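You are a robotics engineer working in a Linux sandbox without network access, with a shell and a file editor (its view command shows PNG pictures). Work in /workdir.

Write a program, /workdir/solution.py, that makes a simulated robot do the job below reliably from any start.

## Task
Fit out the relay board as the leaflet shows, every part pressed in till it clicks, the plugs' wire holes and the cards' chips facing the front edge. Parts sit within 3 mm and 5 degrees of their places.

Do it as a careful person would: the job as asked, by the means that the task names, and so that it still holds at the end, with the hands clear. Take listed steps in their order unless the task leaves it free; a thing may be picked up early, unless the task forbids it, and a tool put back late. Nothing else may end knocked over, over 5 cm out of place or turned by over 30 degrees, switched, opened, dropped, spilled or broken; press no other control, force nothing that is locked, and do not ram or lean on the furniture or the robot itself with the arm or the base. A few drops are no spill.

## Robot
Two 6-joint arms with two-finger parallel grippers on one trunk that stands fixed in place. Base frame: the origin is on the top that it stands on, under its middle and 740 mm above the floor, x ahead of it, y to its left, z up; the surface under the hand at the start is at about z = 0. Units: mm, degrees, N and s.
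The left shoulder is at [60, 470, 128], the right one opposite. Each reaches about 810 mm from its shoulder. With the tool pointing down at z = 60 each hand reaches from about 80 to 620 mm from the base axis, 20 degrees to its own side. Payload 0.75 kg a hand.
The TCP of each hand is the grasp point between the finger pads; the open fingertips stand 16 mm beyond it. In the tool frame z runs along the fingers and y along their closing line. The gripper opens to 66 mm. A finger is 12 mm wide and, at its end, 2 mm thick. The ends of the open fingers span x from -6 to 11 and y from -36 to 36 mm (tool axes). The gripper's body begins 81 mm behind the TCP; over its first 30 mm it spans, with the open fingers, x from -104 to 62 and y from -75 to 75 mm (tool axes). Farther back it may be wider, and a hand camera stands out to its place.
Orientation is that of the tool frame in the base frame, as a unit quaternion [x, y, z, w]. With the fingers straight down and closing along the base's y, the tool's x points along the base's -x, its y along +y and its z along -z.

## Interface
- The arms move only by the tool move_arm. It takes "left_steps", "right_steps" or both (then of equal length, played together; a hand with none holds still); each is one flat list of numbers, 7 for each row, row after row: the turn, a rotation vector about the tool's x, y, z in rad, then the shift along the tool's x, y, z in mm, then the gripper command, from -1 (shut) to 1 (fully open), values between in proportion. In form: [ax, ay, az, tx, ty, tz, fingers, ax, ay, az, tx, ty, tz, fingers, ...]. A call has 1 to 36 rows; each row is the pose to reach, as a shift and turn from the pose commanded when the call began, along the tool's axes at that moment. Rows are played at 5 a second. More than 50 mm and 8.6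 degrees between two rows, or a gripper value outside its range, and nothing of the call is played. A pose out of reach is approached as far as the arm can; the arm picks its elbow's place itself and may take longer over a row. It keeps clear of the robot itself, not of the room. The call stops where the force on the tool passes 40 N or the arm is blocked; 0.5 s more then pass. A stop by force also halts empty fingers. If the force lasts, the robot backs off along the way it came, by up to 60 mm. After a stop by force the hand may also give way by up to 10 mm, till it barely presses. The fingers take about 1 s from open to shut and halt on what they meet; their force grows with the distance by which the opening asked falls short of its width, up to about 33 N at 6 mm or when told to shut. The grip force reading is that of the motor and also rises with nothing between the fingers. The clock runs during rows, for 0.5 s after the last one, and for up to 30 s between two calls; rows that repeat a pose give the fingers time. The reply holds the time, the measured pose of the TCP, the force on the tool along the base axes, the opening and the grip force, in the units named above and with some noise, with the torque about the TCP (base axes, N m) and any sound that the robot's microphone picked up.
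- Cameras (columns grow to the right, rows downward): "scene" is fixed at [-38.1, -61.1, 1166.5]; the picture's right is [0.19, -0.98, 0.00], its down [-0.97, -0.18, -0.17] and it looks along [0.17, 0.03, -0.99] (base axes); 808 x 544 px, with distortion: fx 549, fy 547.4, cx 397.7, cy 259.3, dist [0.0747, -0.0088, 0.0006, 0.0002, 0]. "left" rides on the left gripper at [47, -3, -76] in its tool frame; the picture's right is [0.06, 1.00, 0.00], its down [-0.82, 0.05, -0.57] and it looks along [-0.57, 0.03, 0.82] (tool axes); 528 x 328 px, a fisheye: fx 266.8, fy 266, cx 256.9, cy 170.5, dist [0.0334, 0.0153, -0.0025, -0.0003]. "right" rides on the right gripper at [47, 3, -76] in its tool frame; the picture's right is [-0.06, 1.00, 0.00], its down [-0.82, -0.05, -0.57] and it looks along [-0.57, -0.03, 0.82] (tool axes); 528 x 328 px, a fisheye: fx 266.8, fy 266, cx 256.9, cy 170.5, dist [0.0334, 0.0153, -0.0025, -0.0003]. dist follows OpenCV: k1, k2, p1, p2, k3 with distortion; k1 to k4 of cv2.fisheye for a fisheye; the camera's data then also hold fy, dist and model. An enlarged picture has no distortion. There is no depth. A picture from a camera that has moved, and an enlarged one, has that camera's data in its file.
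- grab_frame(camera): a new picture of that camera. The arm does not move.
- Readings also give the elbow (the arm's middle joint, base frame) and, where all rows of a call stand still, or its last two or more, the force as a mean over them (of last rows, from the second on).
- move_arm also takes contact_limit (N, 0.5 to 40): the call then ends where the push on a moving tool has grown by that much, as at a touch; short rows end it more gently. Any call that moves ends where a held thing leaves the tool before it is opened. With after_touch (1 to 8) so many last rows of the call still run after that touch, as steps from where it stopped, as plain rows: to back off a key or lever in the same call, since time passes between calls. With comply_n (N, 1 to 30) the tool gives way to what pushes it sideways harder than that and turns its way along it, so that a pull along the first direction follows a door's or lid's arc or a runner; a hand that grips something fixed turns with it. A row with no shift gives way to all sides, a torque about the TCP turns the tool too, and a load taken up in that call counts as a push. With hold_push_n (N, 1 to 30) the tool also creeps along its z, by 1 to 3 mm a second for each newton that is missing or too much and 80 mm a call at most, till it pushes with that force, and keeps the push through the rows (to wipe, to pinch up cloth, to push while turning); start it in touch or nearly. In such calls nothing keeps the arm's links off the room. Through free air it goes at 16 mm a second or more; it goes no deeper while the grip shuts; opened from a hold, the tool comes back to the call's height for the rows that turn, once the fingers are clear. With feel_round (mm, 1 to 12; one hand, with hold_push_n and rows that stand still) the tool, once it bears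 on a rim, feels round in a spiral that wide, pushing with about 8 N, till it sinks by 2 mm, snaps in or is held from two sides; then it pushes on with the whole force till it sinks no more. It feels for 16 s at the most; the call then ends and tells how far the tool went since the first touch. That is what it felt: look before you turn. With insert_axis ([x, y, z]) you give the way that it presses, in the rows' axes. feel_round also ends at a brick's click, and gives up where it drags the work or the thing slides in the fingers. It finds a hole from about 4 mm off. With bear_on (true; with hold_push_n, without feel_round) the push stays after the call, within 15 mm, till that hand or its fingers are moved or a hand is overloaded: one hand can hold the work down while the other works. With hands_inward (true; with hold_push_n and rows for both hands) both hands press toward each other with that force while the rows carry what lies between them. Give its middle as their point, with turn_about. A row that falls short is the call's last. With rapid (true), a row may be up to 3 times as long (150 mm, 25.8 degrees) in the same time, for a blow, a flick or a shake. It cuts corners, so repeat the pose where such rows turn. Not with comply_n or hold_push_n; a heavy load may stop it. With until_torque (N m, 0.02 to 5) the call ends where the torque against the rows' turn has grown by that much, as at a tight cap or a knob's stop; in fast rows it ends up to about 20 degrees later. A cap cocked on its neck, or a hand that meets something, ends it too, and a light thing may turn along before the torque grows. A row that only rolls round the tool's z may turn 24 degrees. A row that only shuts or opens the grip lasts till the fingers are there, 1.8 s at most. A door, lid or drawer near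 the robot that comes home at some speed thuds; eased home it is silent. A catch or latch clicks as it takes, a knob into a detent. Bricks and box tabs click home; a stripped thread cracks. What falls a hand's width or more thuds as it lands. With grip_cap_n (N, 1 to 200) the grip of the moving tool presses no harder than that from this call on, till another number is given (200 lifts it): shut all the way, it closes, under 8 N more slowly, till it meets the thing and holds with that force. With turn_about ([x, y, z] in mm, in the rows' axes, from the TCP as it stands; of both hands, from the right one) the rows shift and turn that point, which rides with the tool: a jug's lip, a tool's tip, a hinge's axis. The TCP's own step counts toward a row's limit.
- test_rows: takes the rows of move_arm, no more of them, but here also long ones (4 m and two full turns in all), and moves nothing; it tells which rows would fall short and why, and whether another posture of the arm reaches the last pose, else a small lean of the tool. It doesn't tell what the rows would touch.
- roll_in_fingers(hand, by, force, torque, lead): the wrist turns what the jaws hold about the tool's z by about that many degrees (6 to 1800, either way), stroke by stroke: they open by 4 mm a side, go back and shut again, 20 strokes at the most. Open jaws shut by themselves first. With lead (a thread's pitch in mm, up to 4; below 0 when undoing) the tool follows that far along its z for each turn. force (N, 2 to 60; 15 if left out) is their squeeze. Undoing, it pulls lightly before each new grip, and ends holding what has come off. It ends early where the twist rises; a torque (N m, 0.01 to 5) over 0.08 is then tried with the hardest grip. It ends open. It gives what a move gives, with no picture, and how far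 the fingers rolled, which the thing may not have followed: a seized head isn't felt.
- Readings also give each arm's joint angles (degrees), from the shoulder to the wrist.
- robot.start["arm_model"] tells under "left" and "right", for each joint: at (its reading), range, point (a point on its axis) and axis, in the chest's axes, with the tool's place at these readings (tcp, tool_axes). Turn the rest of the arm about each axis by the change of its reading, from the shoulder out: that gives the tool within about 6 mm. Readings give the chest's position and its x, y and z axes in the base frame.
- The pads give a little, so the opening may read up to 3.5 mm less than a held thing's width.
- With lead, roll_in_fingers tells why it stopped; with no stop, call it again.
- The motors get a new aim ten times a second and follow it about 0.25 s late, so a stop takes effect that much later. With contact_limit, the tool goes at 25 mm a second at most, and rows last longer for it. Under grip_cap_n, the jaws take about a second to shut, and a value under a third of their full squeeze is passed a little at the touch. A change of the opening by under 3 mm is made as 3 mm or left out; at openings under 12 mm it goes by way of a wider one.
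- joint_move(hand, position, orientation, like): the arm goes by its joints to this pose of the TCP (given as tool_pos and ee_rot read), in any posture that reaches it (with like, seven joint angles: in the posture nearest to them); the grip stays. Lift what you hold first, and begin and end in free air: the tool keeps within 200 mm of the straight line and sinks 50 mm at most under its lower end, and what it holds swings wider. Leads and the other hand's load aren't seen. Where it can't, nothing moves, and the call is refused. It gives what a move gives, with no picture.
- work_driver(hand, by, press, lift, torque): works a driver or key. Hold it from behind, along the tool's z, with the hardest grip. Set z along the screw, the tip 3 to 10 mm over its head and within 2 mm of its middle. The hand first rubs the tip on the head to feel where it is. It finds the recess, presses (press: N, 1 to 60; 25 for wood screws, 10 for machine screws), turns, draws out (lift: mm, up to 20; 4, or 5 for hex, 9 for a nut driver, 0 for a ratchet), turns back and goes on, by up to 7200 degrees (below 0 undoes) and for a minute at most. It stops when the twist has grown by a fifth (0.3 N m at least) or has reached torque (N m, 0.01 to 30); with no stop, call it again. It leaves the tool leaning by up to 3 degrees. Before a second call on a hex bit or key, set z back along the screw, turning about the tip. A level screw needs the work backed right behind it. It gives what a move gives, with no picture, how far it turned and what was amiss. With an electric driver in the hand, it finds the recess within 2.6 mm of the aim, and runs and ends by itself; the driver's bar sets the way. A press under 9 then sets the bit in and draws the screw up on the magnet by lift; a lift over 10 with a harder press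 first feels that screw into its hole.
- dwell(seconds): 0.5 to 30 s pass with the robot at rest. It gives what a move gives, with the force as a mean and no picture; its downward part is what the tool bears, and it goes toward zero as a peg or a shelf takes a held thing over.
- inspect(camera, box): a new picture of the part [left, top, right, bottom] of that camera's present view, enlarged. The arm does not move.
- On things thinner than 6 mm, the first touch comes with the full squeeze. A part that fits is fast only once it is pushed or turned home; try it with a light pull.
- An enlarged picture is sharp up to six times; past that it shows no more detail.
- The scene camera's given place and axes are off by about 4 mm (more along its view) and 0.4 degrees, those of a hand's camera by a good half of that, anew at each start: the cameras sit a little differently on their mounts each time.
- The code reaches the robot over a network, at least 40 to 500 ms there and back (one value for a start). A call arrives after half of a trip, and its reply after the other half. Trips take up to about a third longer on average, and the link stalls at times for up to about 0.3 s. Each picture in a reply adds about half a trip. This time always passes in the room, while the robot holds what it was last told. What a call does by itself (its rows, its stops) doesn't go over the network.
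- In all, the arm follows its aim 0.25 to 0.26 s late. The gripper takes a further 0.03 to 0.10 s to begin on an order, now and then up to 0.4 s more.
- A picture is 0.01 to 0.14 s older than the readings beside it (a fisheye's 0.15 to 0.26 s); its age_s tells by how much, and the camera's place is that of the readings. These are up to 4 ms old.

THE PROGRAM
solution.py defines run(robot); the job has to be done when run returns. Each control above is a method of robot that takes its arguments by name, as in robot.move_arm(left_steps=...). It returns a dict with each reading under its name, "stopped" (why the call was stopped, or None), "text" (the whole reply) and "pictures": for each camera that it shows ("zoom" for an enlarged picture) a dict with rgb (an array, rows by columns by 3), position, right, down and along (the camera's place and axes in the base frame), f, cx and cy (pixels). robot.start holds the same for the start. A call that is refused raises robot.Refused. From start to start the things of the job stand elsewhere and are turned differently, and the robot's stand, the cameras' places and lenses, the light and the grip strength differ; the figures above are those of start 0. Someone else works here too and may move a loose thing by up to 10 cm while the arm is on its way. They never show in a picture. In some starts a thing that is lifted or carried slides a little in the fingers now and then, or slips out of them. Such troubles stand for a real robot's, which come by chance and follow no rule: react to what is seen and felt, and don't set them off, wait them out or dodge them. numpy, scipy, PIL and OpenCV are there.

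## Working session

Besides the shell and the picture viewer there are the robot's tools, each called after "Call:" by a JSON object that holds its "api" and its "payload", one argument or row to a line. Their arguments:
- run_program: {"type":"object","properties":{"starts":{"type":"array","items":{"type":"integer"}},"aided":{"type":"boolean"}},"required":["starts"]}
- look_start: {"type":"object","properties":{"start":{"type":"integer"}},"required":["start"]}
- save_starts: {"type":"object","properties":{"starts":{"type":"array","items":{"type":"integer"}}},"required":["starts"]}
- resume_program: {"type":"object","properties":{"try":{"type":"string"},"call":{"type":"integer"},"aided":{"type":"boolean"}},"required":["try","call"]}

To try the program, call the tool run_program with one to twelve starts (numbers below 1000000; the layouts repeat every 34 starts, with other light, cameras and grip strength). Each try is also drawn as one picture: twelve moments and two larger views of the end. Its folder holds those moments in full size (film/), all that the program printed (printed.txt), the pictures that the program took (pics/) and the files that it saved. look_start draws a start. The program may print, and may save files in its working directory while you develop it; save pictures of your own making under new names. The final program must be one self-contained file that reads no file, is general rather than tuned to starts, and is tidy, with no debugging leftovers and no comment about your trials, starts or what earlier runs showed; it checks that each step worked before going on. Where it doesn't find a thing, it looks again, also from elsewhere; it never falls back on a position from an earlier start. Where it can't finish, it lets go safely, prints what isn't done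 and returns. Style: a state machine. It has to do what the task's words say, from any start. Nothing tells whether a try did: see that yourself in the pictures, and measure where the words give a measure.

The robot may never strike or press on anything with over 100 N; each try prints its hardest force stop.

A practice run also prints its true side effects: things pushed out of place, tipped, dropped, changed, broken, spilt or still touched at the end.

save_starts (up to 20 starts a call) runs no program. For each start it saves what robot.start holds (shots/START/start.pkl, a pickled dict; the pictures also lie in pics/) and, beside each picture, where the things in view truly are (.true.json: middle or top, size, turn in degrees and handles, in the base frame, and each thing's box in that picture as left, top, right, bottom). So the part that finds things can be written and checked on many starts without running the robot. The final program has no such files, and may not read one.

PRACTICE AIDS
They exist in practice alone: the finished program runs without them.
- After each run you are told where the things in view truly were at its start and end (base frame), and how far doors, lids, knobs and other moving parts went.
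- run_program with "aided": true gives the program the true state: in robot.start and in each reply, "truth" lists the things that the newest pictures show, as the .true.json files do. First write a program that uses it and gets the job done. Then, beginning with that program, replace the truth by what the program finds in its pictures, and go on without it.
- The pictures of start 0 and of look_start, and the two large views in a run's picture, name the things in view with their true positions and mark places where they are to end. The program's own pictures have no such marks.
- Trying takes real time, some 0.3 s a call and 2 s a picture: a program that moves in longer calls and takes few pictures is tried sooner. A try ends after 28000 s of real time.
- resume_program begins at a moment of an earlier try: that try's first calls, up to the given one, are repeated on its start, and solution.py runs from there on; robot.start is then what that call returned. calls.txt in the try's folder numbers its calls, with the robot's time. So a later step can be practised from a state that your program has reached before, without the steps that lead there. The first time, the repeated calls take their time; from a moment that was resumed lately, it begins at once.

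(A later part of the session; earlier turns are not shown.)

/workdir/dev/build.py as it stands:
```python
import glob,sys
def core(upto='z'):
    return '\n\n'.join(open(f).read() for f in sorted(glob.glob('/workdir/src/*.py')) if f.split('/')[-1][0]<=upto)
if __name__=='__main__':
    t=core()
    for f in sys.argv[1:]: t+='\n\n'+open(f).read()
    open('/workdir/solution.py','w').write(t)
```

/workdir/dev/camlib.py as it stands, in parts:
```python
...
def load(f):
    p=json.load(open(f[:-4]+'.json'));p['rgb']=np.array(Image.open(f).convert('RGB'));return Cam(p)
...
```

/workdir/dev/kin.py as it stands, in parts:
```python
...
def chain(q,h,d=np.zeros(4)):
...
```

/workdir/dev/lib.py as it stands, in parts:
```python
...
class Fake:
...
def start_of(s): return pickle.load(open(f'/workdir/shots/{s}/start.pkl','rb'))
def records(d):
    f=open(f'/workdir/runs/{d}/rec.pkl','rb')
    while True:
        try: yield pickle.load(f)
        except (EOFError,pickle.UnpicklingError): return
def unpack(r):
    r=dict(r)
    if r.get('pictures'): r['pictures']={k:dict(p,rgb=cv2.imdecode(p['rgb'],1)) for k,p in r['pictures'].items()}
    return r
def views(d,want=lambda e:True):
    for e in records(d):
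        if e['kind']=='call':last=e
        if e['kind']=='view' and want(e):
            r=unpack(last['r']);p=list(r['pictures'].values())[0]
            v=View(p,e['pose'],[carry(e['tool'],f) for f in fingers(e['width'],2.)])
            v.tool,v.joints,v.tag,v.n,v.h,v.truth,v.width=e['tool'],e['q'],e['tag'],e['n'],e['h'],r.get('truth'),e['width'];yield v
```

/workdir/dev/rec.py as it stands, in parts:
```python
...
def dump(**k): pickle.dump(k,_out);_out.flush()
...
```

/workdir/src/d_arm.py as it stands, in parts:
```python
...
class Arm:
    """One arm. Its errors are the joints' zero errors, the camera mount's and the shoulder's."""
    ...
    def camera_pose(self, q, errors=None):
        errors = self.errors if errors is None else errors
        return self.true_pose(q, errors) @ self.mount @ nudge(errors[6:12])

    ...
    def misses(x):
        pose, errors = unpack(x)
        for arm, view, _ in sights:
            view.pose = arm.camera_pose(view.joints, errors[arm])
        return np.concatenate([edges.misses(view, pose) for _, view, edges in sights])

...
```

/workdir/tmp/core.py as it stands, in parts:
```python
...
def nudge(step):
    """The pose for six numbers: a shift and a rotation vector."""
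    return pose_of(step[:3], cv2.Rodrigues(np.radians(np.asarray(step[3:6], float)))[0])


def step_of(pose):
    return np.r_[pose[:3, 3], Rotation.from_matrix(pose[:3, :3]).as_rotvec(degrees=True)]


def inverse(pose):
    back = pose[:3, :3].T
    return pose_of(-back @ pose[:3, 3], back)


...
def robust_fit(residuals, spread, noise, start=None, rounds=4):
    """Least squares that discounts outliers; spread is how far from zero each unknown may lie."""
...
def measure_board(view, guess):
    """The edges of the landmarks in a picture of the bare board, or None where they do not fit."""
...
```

Call:
{"api": "run_program", "payload": {
  "starts": [0,2,3,4,8,12,13,18,22,26,29,31],
  "aided": true
}}

```text
start 0: the program ran to its end; ended at 386 s after 188 calls; force stops 1, the hardest at 47 N; side effects: none; picture: runs/008_start0/film.png
truly, at the start (base frame, mm): blue relay middle [114.0, 207.0, 17.0], turned -119.0 degrees; orange relay middle [151.0, 316.0, 11.0], turned 10.0 degrees; orange relay middle [259.0, 277.0, 17.0], turned -115.0 degrees; blue relay middle [338.0, 493.0, 17.0], turned -83.0 degrees; pink fuse middle [231.0, 337.0, 7.0], turned 93.0 degrees; green fuse middle [341.0, 260.0, 7.0], turned -127.0 degrees; red fuse middle [66.0, 265.0, 7.0], turned -147.0 degrees; yellow fuse middle [378.0, 450.0, 7.0], turned -65.0 degrees; three-way terminal plug middle [238.0, -156.0, 9.0], turned -134.0 degrees; five-way terminal plug middle [70.0, -305.0, 13.0], turned -129.0 degrees; two-way terminal plug middle [193.0, -173.0, 13.0], turned -86.0 degrees; four-way terminal plug middle [101.0, -214.0, 9.0], turned -161.0 degrees; green control card middle [247.0, -227.0, 23.0], turned -95.0 degrees; blue network card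 middle [359.0, -199.0, 23.0], turned -112.0 degrees; silver converter middle [84.0, -134.0, 10.0], turned -176.0 degrees; heat sink middle [435.0, 399.0, 12.0], turned -33.0 degrees
truly, at the end (base frame, mm): blue relay middle [114.0, 207.0, 17.0], turned -119.0 degrees; orange relay middle [151.0, 316.0, 11.0], turned 10.0 degrees; orange relay middle [302.0, 312.0, 17.0], turned -123.0 degrees; blue relay middle [338.0, 493.0, 17.0], turned -83.0 degrees; pink fuse middle [231.0, 337.0, 7.0], turned 93.0 degrees; green fuse middle [341.0, 260.0, 7.0], turned -127.0 degrees; red fuse middle [66.0, 265.0, 7.0], turned -147.0 degrees; yellow fuse middle [378.0, 450.0, 7.0], turned -65.0 degrees; three-way terminal plug middle [238.0, -156.0, 9.0], turned -134.0 degrees; five-way terminal plug middle [70.0, -305.0, 13.0], turned -129.0 degrees; two-way terminal plug middle [193.0, -173.0, 13.0], turned -86.0 degrees; four-way terminal plug middle [101.0, -214.0, 9.0], turned -161.0 degrees; green control card middle [247.0, -227.0, 23.0], turned -95.0 degrees; blue network card middle [359.0, -199.0, 23.0], turned -112.0 degrees; silver converter middle [84.0, -134.0, 10.0], turned -176.0 degrees; heat sink middle [435.0, 399.0, 12.0], turned -33.0 degrees
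0 res 0.3110868712253033 17 [251.9507998   52.09160735] -0.04350930537237379
cpu 11.339022202 clock 385.5

start 2: the program ran to its end; ended at 382 s after 169 calls; force stops 0; side effects: none; picture: runs/008_start2/film.png
truly, at the start (base frame, mm): blue relay middle [159.0, 200.0, 17.0], turned -121.0 degrees; orange relay middle [307.0, 243.0, 17.0], turned -79.0 degrees; orange relay middle [179.0, 365.0, 17.0], turned -93.0 degrees; blue relay middle [345.0, 496.0, 11.0], turned 164.0 degrees; pink fuse middle [110.0, 143.0, 7.0], turned 39.0 degrees; green fuse middle [70.0, 59.0, 7.0], turned -86.0 degrees; red fuse middle [387.0, 251.0, 7.0], turned 109.0 degrees; yellow fuse middle [133.0, 372.0, 7.0], turned -105.0 degrees; three-way terminal plug middle [317.0, -205.0, 13.0], turned -48.0 degrees; five-way terminal plug middle [284.0, -523.0, 9.0], turned 178.0 degrees; two-way terminal plug middle [187.0, -232.0, 13.0], turned -59.0 degrees; four-way terminal plug middle [99.0, -259.0, 9.0], turned -30.0 degrees; green control card middle [264.0, -217.0, 23.0], turned -73.0 degrees; blue network card middle [321.0, -305.0, 5.0], turned 108.0 degrees; silver converter middle [131.0, -98.0, 10.0], turned -14.0 degrees; heat sink middle [441.0, -2.0, 12.0], turned 96.0 degrees
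truly, at the end (base frame, mm): blue relay middle [159.0, 200.0, 17.0], turned -121.0 degrees; orange relay middle [307.0, 243.0, 17.0], turned -79.0 degrees; orange relay middle [179.0, 365.0, 17.0], turned -93.0 degrees; blue relay middle [345.0, 496.0, 11.0], turned 164.0 degrees; pink fuse middle [110.0, 143.0, 7.0], turned 39.0 degrees; green fuse middle [70.0, 59.0, 7.0], turned -86.0 degrees; red fuse middle [387.0, 251.0, 7.0], turned 109.0 degrees; yellow fuse middle [133.0, 372.0, 7.0], turned -105.0 degrees; three-way terminal plug middle [317.0, -205.0, 13.0], turned -48.0 degrees; five-way terminal plug middle [284.0, -523.0, 9.0], turned 178.0 degrees; two-way terminal plug middle [187.0, -232.0, 13.0], turned -59.0 degrees; four-way terminal plug middle [99.0, -259.0, 9.0], turned -30.0 degrees; green control card middle [264.0, -217.0, 23.0], turned -73.0 degrees; blue network card middle [321.0, -305.0, 5.0], turned 108.0 degrees; silver converter middle [131.0, -98.0, 10.0], turned -14.0 degrees; heat sink middle [441.0, -2.0, 12.0], turned 96.0 degrees
2 res 0.4334471172128352 16 [309.86475912  -5.04177224] -0.5000610022781854
cpu 10.669857635 clock 381.6

start 3: the program ran to its end; ended at 399 s after 187 calls; force stops 0; side effects: none; picture: runs/008_start3/film.png
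truly, at the start (base frame, mm): blue relay middle [374.0, 111.0, 17.0], turned -69.0 degrees; orange relay middle [365.0, 165.0, 17.0], turned -91.0 degrees; orange relay middle [249.0, 192.0, 11.0], turned 159.0 degrees; blue relay middle [347.0, 410.0, 11.0], turned -94.0 degrees; pink fuse middle [457.0, 82.0, 7.0], turned -151.0 degrees; green fuse middle [245.0, 308.0, 7.0], turned 14.0 degrees; red fuse middle [84.0, -34.0, 7.0], turned 6.0 degrees; yellow fuse middle [320.0, 189.0, 7.0], turned -36.0 degrees; three-way terminal plug middle [211.0, -393.0, 13.0], turned -108.0 degrees; five-way terminal plug middle [202.0, -573.0, 9.0], turned -45.0 degrees; two-way terminal plug middle [80.0, -226.0, 8.0], turned -159.0 degrees; four-way terminal plug middle [131.0, -333.0, 13.0], turned -73.0 degrees; green control card middle [276.0, -350.0, 23.0], turned -94.0 degrees; blue network card middle [361.0, -427.0, 5.0], turned 30.0 degrees; silver converter middle [399.0, -328.0, 10.0], turned 50.0 degrees; heat sink middle [78.0, 335.0, 12.0], turned 80.0 degrees
truly, at the end (base frame, mm): blue relay middle [374.0, 111.0, 17.0], turned -69.0 degrees; orange relay middle [365.0, 165.0, 17.0], turned -91.0 degrees; orange relay middle [249.0, 192.0, 11.0], turned 159.0 degrees; blue relay middle [347.0, 410.0, 11.0], turned -94.0 degrees; pink fuse middle [457.0, 82.0, 7.0], turned -151.0 degrees; green fuse middle [245.0, 308.0, 7.0], turned 14.0 degrees; red fuse middle [84.0, -34.0, 7.0], turned 6.0 degrees; yellow fuse middle [320.0, 189.0, 7.0], turned -36.0 degrees; three-way terminal plug middle [211.0, -393.0, 13.0], turned -108.0 degrees; five-way terminal plug middle [245.0, -612.0, 9.0], turned -47.0 degrees; two-way terminal plug middle [80.0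, -226.0, 8.0], turned -159.0 degrees; four-way terminal plug middle [131.0, -333.0, 13.0], turned -73.0 degrees; green control card middle [276.0, -350.0, 23.0], turned -94.0 degrees; blue network card middle [361.0, -427.0, 5.0], turned 30.0 degrees; silver converter middle [399.0, -328.0, 10.0], turned 50.0 degrees; heat sink middle [78.0, 335.0, 12.0], turned 80.0 degrees
3 res 0.31579154424741057 15 [304.96421258 -97.22011366] -0.2211155687592153
cpu 10.062290207 clock 398.4

start 4: the program ran to its end; ended at 428 s after 188 calls; force stops 0; side effects: none; picture: runs/008_start4/film.png
truly, at the start (base frame, mm): blue relay middle [159.0, 122.0, 17.0], turned -90.0 degrees; orange relay middle [416.0, 305.0, 11.0], turned 137.0 degrees; orange relay middle [234.0, 357.0, 17.0], turned -76.0 degrees; blue relay middle [278.0, 417.0, 11.0], turned 34.0 degrees; pink fuse middle [85.0, 119.0, 7.0], turned -4.0 degrees; green fuse middle [484.0, 276.0, 7.0], turned 33.0 degrees; red fuse middle [33.0, 305.0, 7.0], turned -131.0 degrees; yellow fuse middle [278.0, 229.0, 7.0], turned 131.0 degrees; three-way terminal plug middle [141.0, -148.0, 9.0], turned 154.0 degrees; five-way terminal plug middle [184.0, -387.0, 9.0], turned -169.0 degrees; two-way terminal plug middle [232.0, -243.0, 8.0], turned 138.0 degrees; four-way terminal plug middle [120.0, -297.0, 13.0], turned -114.0 degrees; green control card middle [310.0, -228.0, 5.0], turned -82.0 degrees; blue network card middle [409.0, -317.0, 23.0], turned -64.0 degrees; silver converter middle [402.0, -244.0, 10.0], turned 97.0 degrees; heat sink middle [438.0, 213.0, 12.0], turned -76.0 degrees
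truly, at the end (base frame, mm): blue relay middle [159.0, 122.0, 17.0], turned -90.0 degrees; orange relay middle [416.0, 305.0, 11.0], turned 137.0 degrees; orange relay middle [234.0, 357.0, 17.0], turned -76.0 degrees; blue relay middle [278.0, 417.0, 11.0], turned 34.0 degrees; pink fuse middle [85.0, 119.0, 7.0], turned -4.0 degrees; green fuse middle [484.0, 276.0, 7.0], turned 33.0 degrees; red fuse middle [33.0, 305.0, 7.0], turned -131.0 degrees; yellow fuse middle [278.0, 229.0, 7.0], turned 131.0 degrees; three-way terminal plug middle [141.0, -148.0, 9.0], turned 154.0 degrees; five-way terminal plug middle [184.0, -387.0, 9.0], turned -169.0 degrees; two-way terminal plug middle [232.0, -243.0, 8.0], turned 138.0 degrees; four-way terminal plug middle [120.0, -297.0, 13.0], turned -114.0 degrees; green control card middle [310.0, -228.0, 5.0], turned -82.0 degrees; blue network card middle [409.0, -317.0, 23.0], turned -64.0 degrees; silver converter middle [402.0, -244.0, 10.0], turned 97.0 degrees; heat sink middle [438.0, 213.0, 12.0], turned -76.0 degrees
4 res 0.2875912230641191 16 [303.12856419   2.68416931] 0.5913479160159602
cpu 11.724881244 clock 427.3

start 8: the program ran to its end; ended at 436 s after 199 calls; force stops 0; side effects: none; picture: runs/008_start8/film.png
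truly, at the start (base frame, mm): blue relay middle [250.0, 258.0, 17.0], turned -95.0 degrees; orange relay middle [202.0, 277.0, 17.0], turned -124.0 degrees; orange relay middle [245.0, 399.0, 17.0], turned -78.0 degrees; blue relay middle [404.0, 338.0, 17.0], turned -49.0 degrees; pink fuse middle [317.0, 324.0, 7.0], turned -141.0 degrees; green fuse middle [408.0, 282.0, 7.0], turned -88.0 degrees; red fuse middle [192.0, 361.0, 7.0], turned -157.0 degrees; yellow fuse middle [127.0, 203.0, 7.0], turned 68.0 degrees; three-way terminal plug middle [127.0, -201.0, 13.0], turned -99.0 degrees; five-way terminal plug middle [268.0, -425.0, 9.0], turned -110.0 degrees; two-way terminal plug middle [251.0, -176.0, 13.0], turned -82.0 degrees; four-way terminal plug middle [157.0, -300.0, 13.0], turned -138.0 degrees; green control card middle [370.0, -193.0, 23.0], turned -110.0 degrees; blue network card middle [285.0, -261.0, 5.0], turned 50.0 degrees; silver converter middle [155.0, -122.0, 10.0], turned 53.0 degrees; heat sink middle [357.0, 500.0, 12.0], turned -40.0 degrees
truly, at the end (base frame, mm): blue relay middle [250.0, 258.0, 17.0], turned -95.0 degrees; orange relay middle [202.0, 277.0, 17.0], turned -124.0 degrees; orange relay middle [245.0, 399.0, 17.0], turned -78.0 degrees; blue relay middle [404.0, 338.0, 17.0], turned -49.0 degrees; pink fuse middle [317.0, 324.0, 7.0], turned -141.0 degrees; green fuse middle [408.0, 282.0, 7.0], turned -88.0 degrees; red fuse middle [192.0, 361.0, 7.0], turned -157.0 degrees; yellow fuse middle [127.0, 203.0, 7.0], turned 68.0 degrees; three-way terminal plug middle [127.0, -201.0, 13.0], turned -99.0 degrees; five-way terminal plug middle [268.0, -425.0, 9.0], turned -110.0 degrees; two-way terminal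 plug middle [251.0, -176.0, 13.0], turned -82.0 degrees; four-way terminal plug middle [157.0, -300.0, 13.0], turned -138.0 degrees; green control card middle [370.0, -193.0, 23.0], turned -110.0 degrees; blue network card middle [285.0, -261.0, 5.0], turned 50.0 degrees; silver converter middle [155.0, -122.0, 10.0], turned 53.0 degrees; heat sink middle [357.0, 500.0, 12.0], turned -40.0 degrees
8 res 0.25544301453635254 17 [305.24312165  52.50191605] 0.2517446897801872
cpu 10.983528057 clock 435.5

start 12: the program ran to its end; ended at 493 s after 198 calls; force stops 0; side effects: none; picture: runs/008_start12/film.png
truly, at the start (base frame, mm): blue relay middle [313.0, 312.0, 11.0], turned 23.0 degrees; orange relay middle [259.0, 384.0, 11.0], turned 21.0 degrees; orange relay middle [395.0, 369.0, 17.0], turned -121.0 degrees; blue relay middle [214.0, 522.0, 11.0], turned -95.0 degrees; pink fuse middle [373.0, 317.0, 7.0], turned 143.0 degrees; green fuse middle [108.0, 130.0, 7.0], turned -86.0 degrees; red fuse middle [214.0, 324.0, 7.0], turned 74.0 degrees; yellow fuse middle [276.0, 497.0, 7.0], turned -113.0 degrees; three-way terminal plug middle [146.0, -149.0, 13.0], turned -85.0 degrees; five-way terminal plug middle [160.0, -344.0, 9.0], turned 102.0 degrees; two-way terminal plug middle [226.0, -156.0, 13.0], turned -82.0 degrees; four-way terminal plug middle [211.0, -271.0, 13.0], turned -129.0 degrees; green control card middle [314.0, -150.0, 23.0], turned -86.0 degrees; blue network card middle [162.0, -203.0, 23.0], turned -101.0 degrees; silver converter middle [97.0, -267.0, 10.0], turned 82.0 degrees; heat sink middle [131.0, 263.0, 12.0], turned -65.0 degrees
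truly, at the end (base frame, mm): blue relay middle [313.0, 312.0, 11.0], turned 23.0 degrees; orange relay middle [259.0, 384.0, 11.0], turned 21.0 degrees; orange relay middle [395.0, 369.0, 17.0], turned -121.0 degrees; blue relay middle [214.0, 522.0, 11.0], turned -95.0 degrees; pink fuse middle [373.0, 317.0, 7.0], turned 143.0 degrees; green fuse middle [108.0, 130.0, 7.0], turned -86.0 degrees; red fuse middle [214.0, 324.0, 7.0], turned 74.0 degrees; yellow fuse middle [276.0, 497.0, 7.0], turned -113.0 degrees; three-way terminal plug middle [146.0, -149.0, 13.0], turned -85.0 degrees; five-way terminal plug middle [160.0, -344.0, 9.0], turned 102.0 degrees; two-way terminal plug middle [226.0, -156.0, 13.0], turned -82.0 degrees; four-way terminal plug middle [211.0, -271.0, 13.0], turned -129.0 degrees; green control card middle [314.0, -150.0, 23.0], turned -86.0 degrees; blue network card middle [162.0, -203.0, 23.0], turned -101.0 degrees; silver converter middle [97.0, -267.0, 10.0], turned 82.0 degrees; heat sink middle [131.0, 263.0, 12.0], turned -65.0 degrees
12 res 0.26229164568138297 15 [315.72545458  98.62197175] -0.2931344341194445
cpu 10.75021977 clock 492.1

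start 13: the program ran to its end; ended at 437 s after 189 calls; force stops 0; side effects: none; picture: runs/008_start13/film.png
truly, at the start (base frame, mm): blue relay middle [242.0, 356.0, 17.0], turned -80.0 degrees; orange relay middle [220.0, 415.0, 17.0], turned -113.0 degrees; orange relay middle [282.0, 425.0, 17.0], turned -70.0 degrees; blue relay middle [289.0, 489.0, 11.0], turned 49.0 degrees; pink fuse middle [206.0, 486.0, 7.0], turned -72.0 degrees; green fuse middle [484.0, 475.0, 7.0], turned 113.0 degrees; red fuse middle [367.0, 352.0, 7.0], turned 95.0 degrees; yellow fuse middle [138.0, -11.0, 7.0], turned -51.0 degrees; three-way terminal plug middle [248.0, -157.0, 13.0], turned -82.0 degrees; five-way terminal plug middle [153.0, -316.0, 9.0], turned -113.0 degrees; two-way terminal plug middle [295.0, -161.0, 8.0], turned 96.0 degrees; four-way terminal plug middle [145.0, -196.0, 13.0], turned -98.0 degrees; green control card middle [338.0, -136.0, 23.0], turned -106.0 degrees; blue network card middle [348.0, -201.0, 23.0], turned -90.0 degrees; silver converter middle [148.0, 156.0, 10.0], turned 18.0 degrees; heat sink middle [187.0, 283.0, 12.0], turned -57.0 degrees
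truly, at the end (base frame, mm): blue relay middle [242.0, 356.0, 17.0], turned -80.0 degrees; orange relay middle [220.0, 415.0, 17.0], turned -113.0 degrees; orange relay middle [282.0, 425.0, 17.0], turned -70.0 degrees; blue relay middle [289.0, 489.0, 11.0], turned 49.0 degrees; pink fuse middle [206.0, 486.0, 7.0], turned -72.0 degrees; green fuse middle [484.0, 475.0, 7.0], turned 113.0 degrees; red fuse middle [367.0, 352.0, 7.0], turned 95.0 degrees; yellow fuse middle [138.0, -11.0, 7.0], turned -51.0 degrees; three-way terminal plug middle [186.0, -183.0, 9.0], turned -72.0 degrees; five-way terminal plug middle [153.0, -316.0, 9.0], turned -113.0 degrees; two-way terminal plug middle [295.0, -161.0, 8.0], turned 96.0 degrees; four-way terminal plug middle [145.0, -196.0, 13.0], turned -98.0 degrees; green control card middle [338.0, -136.0, 23.0], turned -106.0 degrees; blue network card middle [348.0, -201.0, 23.0], turned -90.0 degrees; silver converter middle [148.0, 156.0, 10.0], turned 18.0 degrees; heat sink middle [187.0, 283.0, 12.0], turned -57.0 degrees
13 res 0.24131792798011725 15 [308.33124538 101.28708366] 0.4356716954317218
cpu 10.210184699 clock 436.9

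start 18: the program ran to its end; ended at 397 s after 197 calls; force stops 0; side effects: none; picture: runs/008_start18/film.png
truly, at the start (base frame, mm): blue relay middle [237.0, 315.0, 17.0], turned -82.0 degrees; orange relay middle [278.0, 369.0, 11.0], turned 30.0 degrees; orange relay middle [368.0, 339.0, 17.0], turned -99.0 degrees; blue relay middle [197.0, 529.0, 11.0], turned -159.0 degrees; pink fuse middle [385.0, 534.0, 7.0], turned -95.0 degrees; green fuse middle [34.0, 321.0, 7.0], turned 34.0 degrees; red fuse middle [449.0, 540.0, 7.0], turned -23.0 degrees; yellow fuse middle [134.0, 232.0, 7.0], turned -49.0 degrees; three-way terminal plug middle [116.0, -13.0, 9.0], turned -124.0 degrees; five-way terminal plug middle [135.0, -280.0, 9.0], turned -113.0 degrees; two-way terminal plug middle [293.0, -163.0, 8.0], turned 112.0 degrees; four-way terminal plug middle [312.0, -214.0, 13.0], turned -138.0 degrees; green control card middle [292.0, -98.0, 5.0], turned -150.0 degrees; blue network card middle [406.0, -110.0, 23.0], turned -86.0 degrees; silver converter middle [111.0, 132.0, 10.0], turned 57.0 degrees; heat sink middle [221.0, 588.0, 12.0], turned -152.0 degrees
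truly, at the end (base frame, mm): blue relay middle [237.0, 315.0, 17.0], turned -82.0 degrees; orange relay middle [278.0, 369.0, 11.0], turned 30.0 degrees; orange relay middle [368.0, 339.0, 17.0], turned -99.0 degrees; blue relay middle [197.0, 529.0, 11.0], turned -159.0 degrees; pink fuse middle [385.0, 534.0, 7.0], turned -95.0 degrees; green fuse middle [34.0, 321.0, 7.0], turned 34.0 degrees; red fuse middle [449.0, 540.0, 7.0], turned -23.0 degrees; yellow fuse middle [134.0, 232.0, 7.0], turned -49.0 degrees; three-way terminal plug middle [116.0, -13.0, 9.0], turned -124.0 degrees; five-way terminal plug middle [135.0, -280.0, 9.0], turned -113.0 degrees; two-way terminal plug middle [293.0, -163.0, 8.0], turned 112.0 degrees; four-way terminal plug middle [312.0, -214.0, 13.0], turned -138.0 degrees; green control card middle [292.0, -98.0, 5.0], turned -150.0 degrees; blue network card middle [406.0, -110.0, 23.0], turned -86.0 degrees; silver converter middle [111.0, 132.0, 10.0], turned 57.0 degrees; heat sink middle [221.0, 588.0, 12.0], turned -152.0 degrees
18 res 0.29768509663900655 16 [307.17258835  99.37654491] -0.27127367746231246
cpu 10.836047839 clock 396.4

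start 22: the program ran to its end; ended at 418 s after 194 calls; force stops 0; side effects: none; picture: runs/008_start22/film.png
truly, at the start (base frame, mm): blue relay middle [393.0, 152.0, 17.0], turned -50.0 degrees; orange relay middle [283.0, 171.0, 17.0], turned -109.0 degrees; orange relay middle [232.0, 240.0, 17.0], turned -83.0 degrees; blue relay middle [276.0, 322.0, 11.0], turned -8.0 degrees; pink fuse middle [349.0, 93.0, 7.0], turned -134.0 degrees; green fuse middle [148.0, -111.0, 7.0], turned 8.0 degrees; red fuse middle [436.0, 346.0, 7.0], turned 176.0 degrees; yellow fuse middle [439.0, 186.0, 7.0], turned 29.0 degrees; three-way terminal plug middle [254.0, -389.0, 13.0], turned -103.0 degrees; five-way terminal plug middle [316.0, -539.0, 9.0], turned 62.0 degrees; two-way terminal plug middle [194.0, -366.0, 8.0], turned -29.0 degrees; four-way terminal plug middle [246.0, -465.0, 9.0], turned -172.0 degrees; green control card middle [297.0, -312.0, 5.0], turned -55.0 degrees; blue network card middle [388.0, -317.0, 23.0], turned -56.0 degrees; silver converter middle [1.0, -222.0, 10.0], turned -132.0 degrees; heat sink middle [163.0, 104.0, 12.0], turned 13.0 degrees
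truly, at the end (base frame, mm): blue relay middle [393.0, 152.0, 17.0], turned -50.0 degrees; orange relay middle [361.0, 228.0, 17.0], turned -111.0 degrees; orange relay middle [232.0, 240.0, 17.0], turned -83.0 degrees; blue relay middle [276.0, 322.0, 11.0], turned -8.0 degrees; pink fuse middle [349.0, 93.0, 7.0], turned -134.0 degrees; green fuse middle [148.0, -111.0, 7.0], turned 8.0 degrees; red fuse middle [436.0, 346.0, 7.0], turned 176.0 degrees; yellow fuse middle [439.0, 186.0, 7.0], turned 29.0 degrees; three-way terminal plug middle [254.0, -389.0, 13.0], turned -103.0 degrees; five-way terminal plug middle [316.0, -539.0, 9.0], turned 62.0 degrees; two-way terminal plug middle [194.0, -366.0, 8.0], turned -29.0 degrees; four-way terminal plug middle [246.0, -465.0, 9.0], turned -172.0 degrees; green control card middle [297.0, -312.0, 5.0], turned -55.0 degrees; blue network card middle [388.0, -317.0, 23.0], turned -56.0 degrees; silver converter middle [1.0, -222.0, 10.0], turned -132.0 degrees; heat sink middle [163.0, 104.0, 12.0], turned 13.0 degrees
22 res 0.30156883073602114 16 [303.296139   -99.44082368] -0.5673481029419584
cpu 10.635406974 clock 417.5

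start 26: the program ran to its end; ended at 413 s after 175 calls; force stops 0; side effects: none; picture: runs/008_start26/film.png
truly, at the start (base frame, mm): blue relay middle [102.0, 224.0, 11.0], turned -22.0 degrees; orange relay middle [345.0, 293.0, 17.0], turned -112.0 degrees; orange relay middle [190.0, 329.0, 17.0], turned -120.0 degrees; blue relay middle [285.0, 313.0, 17.0], turned -84.0 degrees; pink fuse middle [340.0, 345.0, 7.0], turned -170.0 degrees; green fuse middle [204.0, 251.0, 7.0], turned -82.0 degrees; red fuse middle [374.0, 184.0, 7.0], turned 66.0 degrees; yellow fuse middle [260.0, 407.0, 7.0], turned -96.0 degrees; three-way terminal plug middle [218.0, -304.0, 13.0], turned -95.0 degrees; five-way terminal plug middle [297.0, -421.0, 9.0], turned 88.0 degrees; two-way terminal plug middle [85.0, -166.0, 8.0], turned -63.0 degrees; four-way terminal plug middle [47.0, -271.0, 13.0], turned -99.0 degrees; green control card middle [263.0, -223.0, 5.0], turned 28.0 degrees; blue network card middle [129.0, -331.0, 23.0], turned -83.0 degrees; silver converter middle [111.0, -92.0, 10.0], turned -116.0 degrees; heat sink middle [82.0, 28.0, 12.0], turned 30.0 degrees
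truly, at the end (base frame, mm): blue relay middle [102.0, 224.0, 11.0], turned -22.0 degrees; orange relay middle [345.0, 293.0, 17.0], turned -112.0 degrees; orange relay middle [190.0, 329.0, 17.0], turned -120.0 degrees; blue relay middle [285.0, 313.0, 17.0], turned -84.0 degrees; pink fuse middle [340.0, 345.0, 7.0], turned -170.0 degrees; green fuse middle [204.0, 251.0, 7.0], turned -82.0 degrees; red fuse middle [374.0, 184.0, 7.0], turned 66.0 degrees; yellow fuse middle [260.0, 407.0, 7.0], turned -96.0 degrees; three-way terminal plug middle [218.0, -304.0, 13.0], turned -95.0 degrees; five-way terminal plug middle [297.0, -421.0, 9.0], turned 88.0 degrees; two-way terminal plug middle [85.0, -166.0, 8.0], turned -63.0 degrees; four-way terminal plug middle [47.0, -271.0, 13.0], turned -99.0 degrees; green control card middle [263.0, -223.0, 5.0], turned 28.0 degrees; blue network card middle [129.0, -331.0, 23.0], turned -83.0 degrees; silver converter middle [111.0, -92.0, 10.0], turned -116.0 degrees; heat sink middle [82.0, 28.0, 12.0], turned 30.0 degrees
26 res 0.3338932557856601 16 [264.42697767   3.02833669] 0.3461302902041343
cpu 11.124984454 clock 413.1

start 29: the program ran to its end; ended at 431 s after 194 calls; force stops 0; side effects: none; picture: runs/008_start29/film.png
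truly, at the start (base frame, mm): blue relay middle [219.0, 144.0, 17.0], turned -67.0 degrees; orange relay middle [384.0, 125.0, 17.0], turned -71.0 degrees; orange relay middle [409.0, 198.0, 11.0], turned -94.0 degrees; blue relay middle [203.0, 288.0, 11.0], turned -2.0 degrees; pink fuse middle [305.0, 238.0, 7.0], turned -11.0 degrees; green fuse middle [202.0, 221.0, 7.0], turned -128.0 degrees; red fuse middle [145.0, 307.0, 7.0], turned 59.0 degrees; yellow fuse middle [80.0, 163.0, 7.0], turned -46.0 degrees; three-way terminal plug middle [164.0, -390.0, 13.0], turned -49.0 degrees; five-way terminal plug middle [365.0, -485.0, 9.0], turned -101.0 degrees; two-way terminal plug middle [160.0, -209.0, 8.0], turned -18.0 degrees; four-way terminal plug middle [311.0, -455.0, 13.0], turned -71.0 degrees; green control card middle [291.0, -377.0, 23.0], turned -69.0 degrees; blue network card middle [378.0, -347.0, 5.0], turned 151.0 degrees; silver converter middle [113.0, -302.0, 10.0], turned 109.0 degrees; heat sink middle [132.0, -5.0, 12.0], turned 147.0 degrees
truly, at the end (base frame, mm): blue relay middle [219.0, 144.0, 17.0], turned -67.0 degrees; orange relay middle [384.0, 125.0, 17.0], turned -71.0 degrees; orange relay middle [409.0, 198.0, 11.0], turned -94.0 degrees; blue relay middle [203.0, 288.0, 11.0], turned -2.0 degrees; pink fuse middle [305.0, 238.0, 7.0], turned -11.0 degrees; green fuse middle [202.0, 221.0, 7.0], turned -128.0 degrees; red fuse middle [145.0, 307.0, 7.0], turned 59.0 degrees; yellow fuse middle [80.0, 163.0, 7.0], turned -46.0 degrees; three-way terminal plug middle [164.0, -390.0, 13.0], turned -49.0 degrees; five-way terminal plug middle [365.0, -485.0, 9.0], turned -101.0 degrees; two-way terminal plug middle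 [160.0, -209.0, 8.0], turned -18.0 degrees; four-way terminal plug middle [311.0, -455.0, 13.0], turned -71.0 degrees; green control card middle [291.0, -377.0, 23.0], turned -69.0 degrees; blue network card middle [378.0, -347.0, 5.0], turned 151.0 degrees; silver converter middle [113.0, -302.0, 10.0], turned 109.0 degrees; heat sink middle [132.0, -5.0, 12.0], turned 147.0 degrees
29 res 0.3419836937827317 15 [305.14955112 -98.85015233] 0.4256362942986844
cpu 10.744240255 clock 430.1

start 31: the program ran to its end; ended at 396 s after 194 calls; force stops 0; side effects: none; picture: runs/008_start31/film.png
truly, at the start (base frame, mm): blue relay middle [166.0, 89.0, 17.0], turned -82.0 degrees; orange relay middle [359.0, 131.0, 11.0], turned -26.0 degrees; orange relay middle [244.0, 226.0, 11.0], turned -10.0 degrees; blue relay middle [322.0, 289.0, 11.0], turned -103.0 degrees; pink fuse middle [431.0, 173.0, 7.0], turned -78.0 degrees; green fuse middle [203.0, 135.0, 7.0], turned 106.0 degrees; red fuse middle [109.0, 306.0, 7.0], turned 25.0 degrees; yellow fuse middle [308.0, 180.0, 7.0], turned 91.0 degrees; three-way terminal plug middle [122.0, -245.0, 9.0], turned -117.0 degrees; five-way terminal plug middle [346.0, -497.0, 9.0], turned -86.0 degrees; two-way terminal plug middle [151.0, -322.0, 13.0], turned -82.0 degrees; four-way terminal plug middle [168.0, -367.0, 13.0], turned -138.0 degrees; green control card middle [319.0, -319.0, 23.0], turned -77.0 degrees; blue network card middle [364.0, -375.0, 23.0], turned -95.0 degrees; silver converter middle [63.0, -264.0, 10.0], turned -58.0 degrees; heat sink middle [16.0, 236.0, 12.0], turned 104.0 degrees
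truly, at the end (base frame, mm): blue relay middle [166.0, 89.0, 17.0], turned -82.0 degrees; orange relay middle [359.0, 131.0, 11.0], turned -26.0 degrees; orange relay middle [244.0, 226.0, 11.0], turned -10.0 degrees; blue relay middle [322.0, 289.0, 11.0], turned -103.0 degrees; pink fuse middle [431.0, 173.0, 7.0], turned -78.0 degrees; green fuse middle [203.0, 135.0, 7.0], turned 106.0 degrees; red fuse middle [109.0, 306.0, 7.0], turned 25.0 degrees; yellow fuse middle [308.0, 180.0, 7.0], turned 91.0 degrees; three-way terminal plug middle [122.0, -245.0, 9.0], turned -117.0 degrees; five-way terminal plug middle [346.0, -497.0, 9.0], turned -86.0 degrees; two-way terminal plug middle [151.0, -322.0, 13.0], turned -82.0 degrees; four-way terminal plug middle [168.0, -367.0, 13.0], turned -138.0 degrees; green control card middle [319.0, -319.0, 23.0], turned -77.0 degrees; blue network card middle [364.0, -375.0, 23.0], turned -95.0 degrees; silver converter middle [63.0, -264.0, 10.0], turned -58.0 degrees; heat sink middle [16.0, 236.0, 12.0], turned 104.0 degrees
31 res 0.4390527147389759 15 [309.6293044  -94.53348322] 0.1518814227963063
cpu 10.158137468 clock 395.5
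```

```bash
cd /workdir/runs; cut -c1-230 008_start2/log.txt | grep -v '^\[.*\] \(left\|right\) .* \(30\|55\)x' | awk 'NR<4||NR>8' | head -70; grep -h -B1 -A1 STOP 008_start0/log.txt | cut -c1-330; cat 008*/log.txt | grep -o 'no [a-z]*.*' | sort | uniq -c | sort -rn | head -12
```

```text
[5 8] first 0.7480858564376831 [318.  18.] [318.  12.]
[5 8] left 0 0 30 210 0.27 0.02 [302.96  -4.73] [-0.    0.01 -0.06 -3.43 -1.71 -0.07  0.01 -0.06  0.08  0.01 -0.03 -0.02 -0.    0.   -0.22 -0.01  0.01 -0.  ]
[7 12] left 55 5 55 195 0.28 0.03 [303.04  -8.7 ] [-0.    0.3  -0.53 -3.94 -1.3   1.17  0.05  2.27  2.26 -0.27  0.04  0.04 -0.    0.    0.09  0.01  0.01 -0.  ]
[17 33] left 25 0 30 262 0.28 0.10 [304.02  -6.61] [-0.02 -0.23 -0.36 -3.46 -0.98  1.73  0.39  2.72  5.97  0.23 -0.11 -0.07  0.    0.   -1.37 -0.18 -0.   -0.  ]
[19 38] left -100 15 30 222 0.34 0.11 [304.36  -6.31] [ 0.01 -0.04 -0.48 -3.47 -0.88  1.67  0.41  3.07  5.45  0.2  -0.12 -0.08  0.   -0.   -1.74 -0.26 -0.05  0.  ]
[33 56] no survey 130 60
[35 64] no around (250, 250, 150)
[41 74] first 0.685944139957428 [294.  15.] [304.36  -6.31]
[41 74] right 0 0 30 207 0.32 0.16 [306.08  -5.49] [ 0.18  0.07  0.01 -2.86  1.84  1.36  0.22  0.1  -0.13 -0.01 -0.04 -0.02 -0.02  0.05  0.35 -0.01 -0.02  0.01]
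[43 78] right 55 5 30 249 0.33 0.18 [307.51  -4.83] [ 0.11  0.58  0.05 -2.79  1.17  1.13 -1.96  0.08 -2.22 -0.08 -0.12 -0.03 -0.03  0.13  2.78 -0.01  0.01  0.  ]
[45 82] right -55 5 30 209 0.38 0.18 [305.72  -6.06] [ 0.38 -0.02  0.28 -2.95  1.57  1.58 -4.21  1.93 -5.15 -0.21  0.38  0.38 -0.03  0.42 -2.75 -0.26 -0.17  0.02]
[47 86] right 0 -25 30 232 0.36 0.23 [308.28  -5.93] [ 0.21 -0.12 -0.21 -3.29  1.92  1.   -3.25  3.02 -5.1  -0.    0.2   0.22 -0.04  1.59 -5.03 -0.28  0.25  0.01]
[47 86] skip 0 25
[49 90] right 100 10 30 187 0.35 0.30 [309.49  -4.77] [ 0.04 -0.34  0.19 -3.12  1.25  0.73 -2.16  2.1  -2.24  0.25 -0.03  0.04 -0.04  1.08 -2.17 -0.31  0.13  0.  ]
[51 96] right -25 -10 30 206 0.35 0.21 [309.54  -4.21] [-0.02 -0.14  0.1  -2.94  1.06  0.71 -1.91  1.3  -1.84  0.17 -0.06  0.01 -0.04  0.56  0.95 -0.47  0.11 -0.  ]
[53 100] right 25 0 30 238 0.39 0.24 [310.33  -4.58] [-0.02 -0.46  0.29 -3.15  1.07  0.47 -3.31  1.26 -1.49  0.17  0.18  0.2  -0.04  1.32 -0.7  -0.46  0.13 -0.  ]
[55 105] right -100 15 30 202 0.43 0.22 [309.86  -5.04] [-0.06 -0.33  0.17 -3.13  1.26  0.44 -3.12  0.64 -2.35  0.01  0.21  0.22 -0.03  1.54 -1.3  -0.41  0.1  -0.  ]
[69 121] no survey 130 60
[71 129] no around (250, 250, 150)
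[169 382] every row is in reach
[185 382] TEXT stops so far: 1, the hardest at 47 N | stopped in row 4 (right hand): the force on the tool passed its limit at 47 N (the readings are from after the stop); the commanded pose is now the measured one
[185 382] STOP stopped in row 4 (right hand): the force on the tool passed its limit at 47 N (the readings are from after the stop); the commanded pose is now the measured one
[186 383] TEXT stops so far: 1, the hardest at 47 N
     24 no survey 130 60
     24 no around (250, 250, 150)
      5 no route
```

```bash
cd /workdir/dev; cat > u4.py <<'E'
from lib import *
D={}
for s in (0,2,3,4,8,12,13,18,22,26,29,31):
    d=f'008_start{s}';R=[e for e in records(d) if e['kind'] in('board','play')]
    B=[e for e in R if e['kind']=='board'][0]['board'];P={e['n']:e for e in R if e['kind']=='play'}
    A={h:Arm(Fake(unpack(next(records(d))['r'])),h) for h in ('left','right')};out=[]
    fin={e['h']:e['errors'] for e in records(d) if e['kind']=='view'}
    for v in views(d,lambda e:e['tag']=='cal'):
        if v.fisheye:continue
        a=A[v.h];v.pose=a.camera_pose(v.joints,fin[v.h]);E=measure_board(v,B)
        if E is None:continue
        x=robust_fit(lambda x:E.misses(v,B@nudge(x)),[9]*6,.4);r=E.misses(v,B@nudge(x));k=np.abs(r)<.8
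        J=np.stack([(E.misses(v,B@nudge(x+dd))-r)/.01 for dd in np.eye(6)*.01],1)[k]
        C=inverse(B@nudge(x))@v.pose   # camera in board frame
        p=P[max(n for n in P if n<v.n)]
        out.append(dict(h=v.h,q=v.joints,C=C,W=np.linalg.cholesky(J.T@J/k.sum()).T,drag=p['drag'],creep=v.joints-p['q'],lead=p['cmd']-v.joints,mount=a.mount))
    D[s]=(B,out,fin)
pickle.dump(D,open('../tmp/cal.pkl','wb'))
print(np.std([o['creep'] for s in D for o in D[s][1]],0))
E
python u4.py; cat > u5.py <<'E'
from lib import *
import kin
from scipy.optimize import least_squares
D=pickle.load(open('../tmp/cal.pkl','rb'))
def grav(q,h):
    p,R,o=kin.chain(np.radians(q),h)
    pts=[(1,o[1][0]*.4+o[2][0]*.6,.8),(2,o[2][0]*.6+o[3][0]*.4,.35),(3,o[2][0]*.2+o[3][0]*.8,.4),(4,p-R[:,2]*160,.15),(5,p+R@[-20,0,-105],.6)]
    return np.array([sum(np.cross(c-o[j][0],[0,0,-9.8*m])@o[j][1] for k,c,m in pts if k>=j) for j in range(6)])/1000
A={h:Arm(Fake(start_of(0)),h) for h in ('left','right')}
def fit(s,h,mode,verbose=0):
    B,O,fin=D[s];O=[o for o in O if o['h']==h];a=A[h];a.mount=O[0]['mount']
    for o in O:o['g']=grav(o['q'],h)
    ex={'none':lambda o:np.zeros(6),'grav':lambda o:o['g'],'drag':lambda o:o['drag'],'lead':lambda o:o['lead'],'gsign':lambda o:np.tanh(o['g']/.03),'scale':lambda o:np.radians(o['q']),'sin':lambda o:np.sin(np.radians(o['q']))}[mode]
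    pr=np.r_[1,1,1,3,3,3,2,2,2,.3,.3,.3,10,10,3,.1,.1,.5,[1]*6]
    def res(x):
        out=[]
        for o in O:
            e=x[:18].copy();e[:6]+=x[18:]*ex(o)
            out.append(o['W']@step_of(inverse(B)@a.camera_pose(o['q'],e)@inverse(o['C'])))
        return np.r_[np.ravel(out),.1*x/pr]
    r=least_squares(res,np.zeros(24));f=r.fun[:6*len(O)]
    return np.sqrt((f**2).sum()/len(O)),r.x
if __name__=='__main__':
  for mode in ('none','grav','drag','lead','gsign','scale'):
    R=[fit(s,h,mode) for s in list(D)[:6] for h in A]
    X=np.array([r[1] for r in R]);print(mode,np.array([r[0] for r in R]),'\n   mean',X.mean(0)[[6,7,8,14,18,19,20,21,22,23]],'sd',X.std(0)[6:])
E
python u5.py
```

```text
[0.07 0.24 0.45 0.09 0.23 0.11]
none [0.31 0.44 0.4  0.85 0.26 0.27 0.4  0.18 0.28 0.26 0.25 0.19] 
   mean [-0.3   0.18  0.47  0.4   0.    0.    0.    0.    0.    0.  ] sd [1.78 1.41 3.09 0.18 0.12 0.12 0.72 1.25 2.05 0.15 0.21 0.11 0.   0.   0.   0.   0.   0.  ]
grav [0.29 0.28 0.36 0.7  0.21 0.26 0.29 0.17 0.27 0.2  0.24 0.16] 
   mean [-0.25  0.43  0.22  0.26  0.   -0.02 -0.08 -0.09 -0.05  0.2 ] sd [1.82 1.38 2.81 0.17 0.1  0.11 2.03 1.45 2.26 0.09 0.19 0.11 0.   0.04 0.23 0.27 0.37 0.89]
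drag [0.23 0.21 0.34 0.7  0.17 0.23 0.38 0.18 0.27 0.22 0.21 0.16] 
   mean [-0.29  0.14  0.67  0.46  0.01  0.04  0.1   0.01  0.08 -0.02] sd [1.77 1.57 3.03 0.15 0.15 0.14 1.6  1.11 2.04 0.11 0.17 0.11 0.02 0.12 0.22 0.02 0.18 0.03]
lead [0.22 0.37 0.26 0.64 0.25 0.23 0.28 0.16 0.18 0.19 0.2  0.16] 
   mean [-0.47  0.18  0.41  0.46  0.13  0.02  0.02  0.13  0.02  0.04] sd [1.94 1.31 3.19 0.18 0.13 0.13 1.3  1.89 1.85 0.08 0.21 0.12 0.09 0.05 0.05 0.19 0.11 0.13]
gsign [0.29 0.27 0.3  0.68 0.23 0.26 0.26 0.18 0.26 0.19 0.25 0.18] 
   mean [-0.29  0.24  0.3   0.32  0.    0.   -0.01 -0.   -0.03 -0.01] sd [1.73 1.32 3.35 0.16 0.1  0.1  1.08 1.51 2.05 0.13 0.2  0.11 0.   0.2  0.19 0.03 0.05 0.07]
scale [0.27 0.28 0.36 0.59 0.17 0.24 0.35 0.18 0.25 0.22 0.24 0.17] 
   mean [-0.25  0.52  0.19  0.17  0.01 -0.02  0.07  0.11  0.11 -0.01] sd [1.83 1.43 2.65 0.17 0.11 0.11 1.67 1.36 1.61 0.09 0.19 0.13 0.22 0.29 0.18 0.18 0.15 0.04]
```

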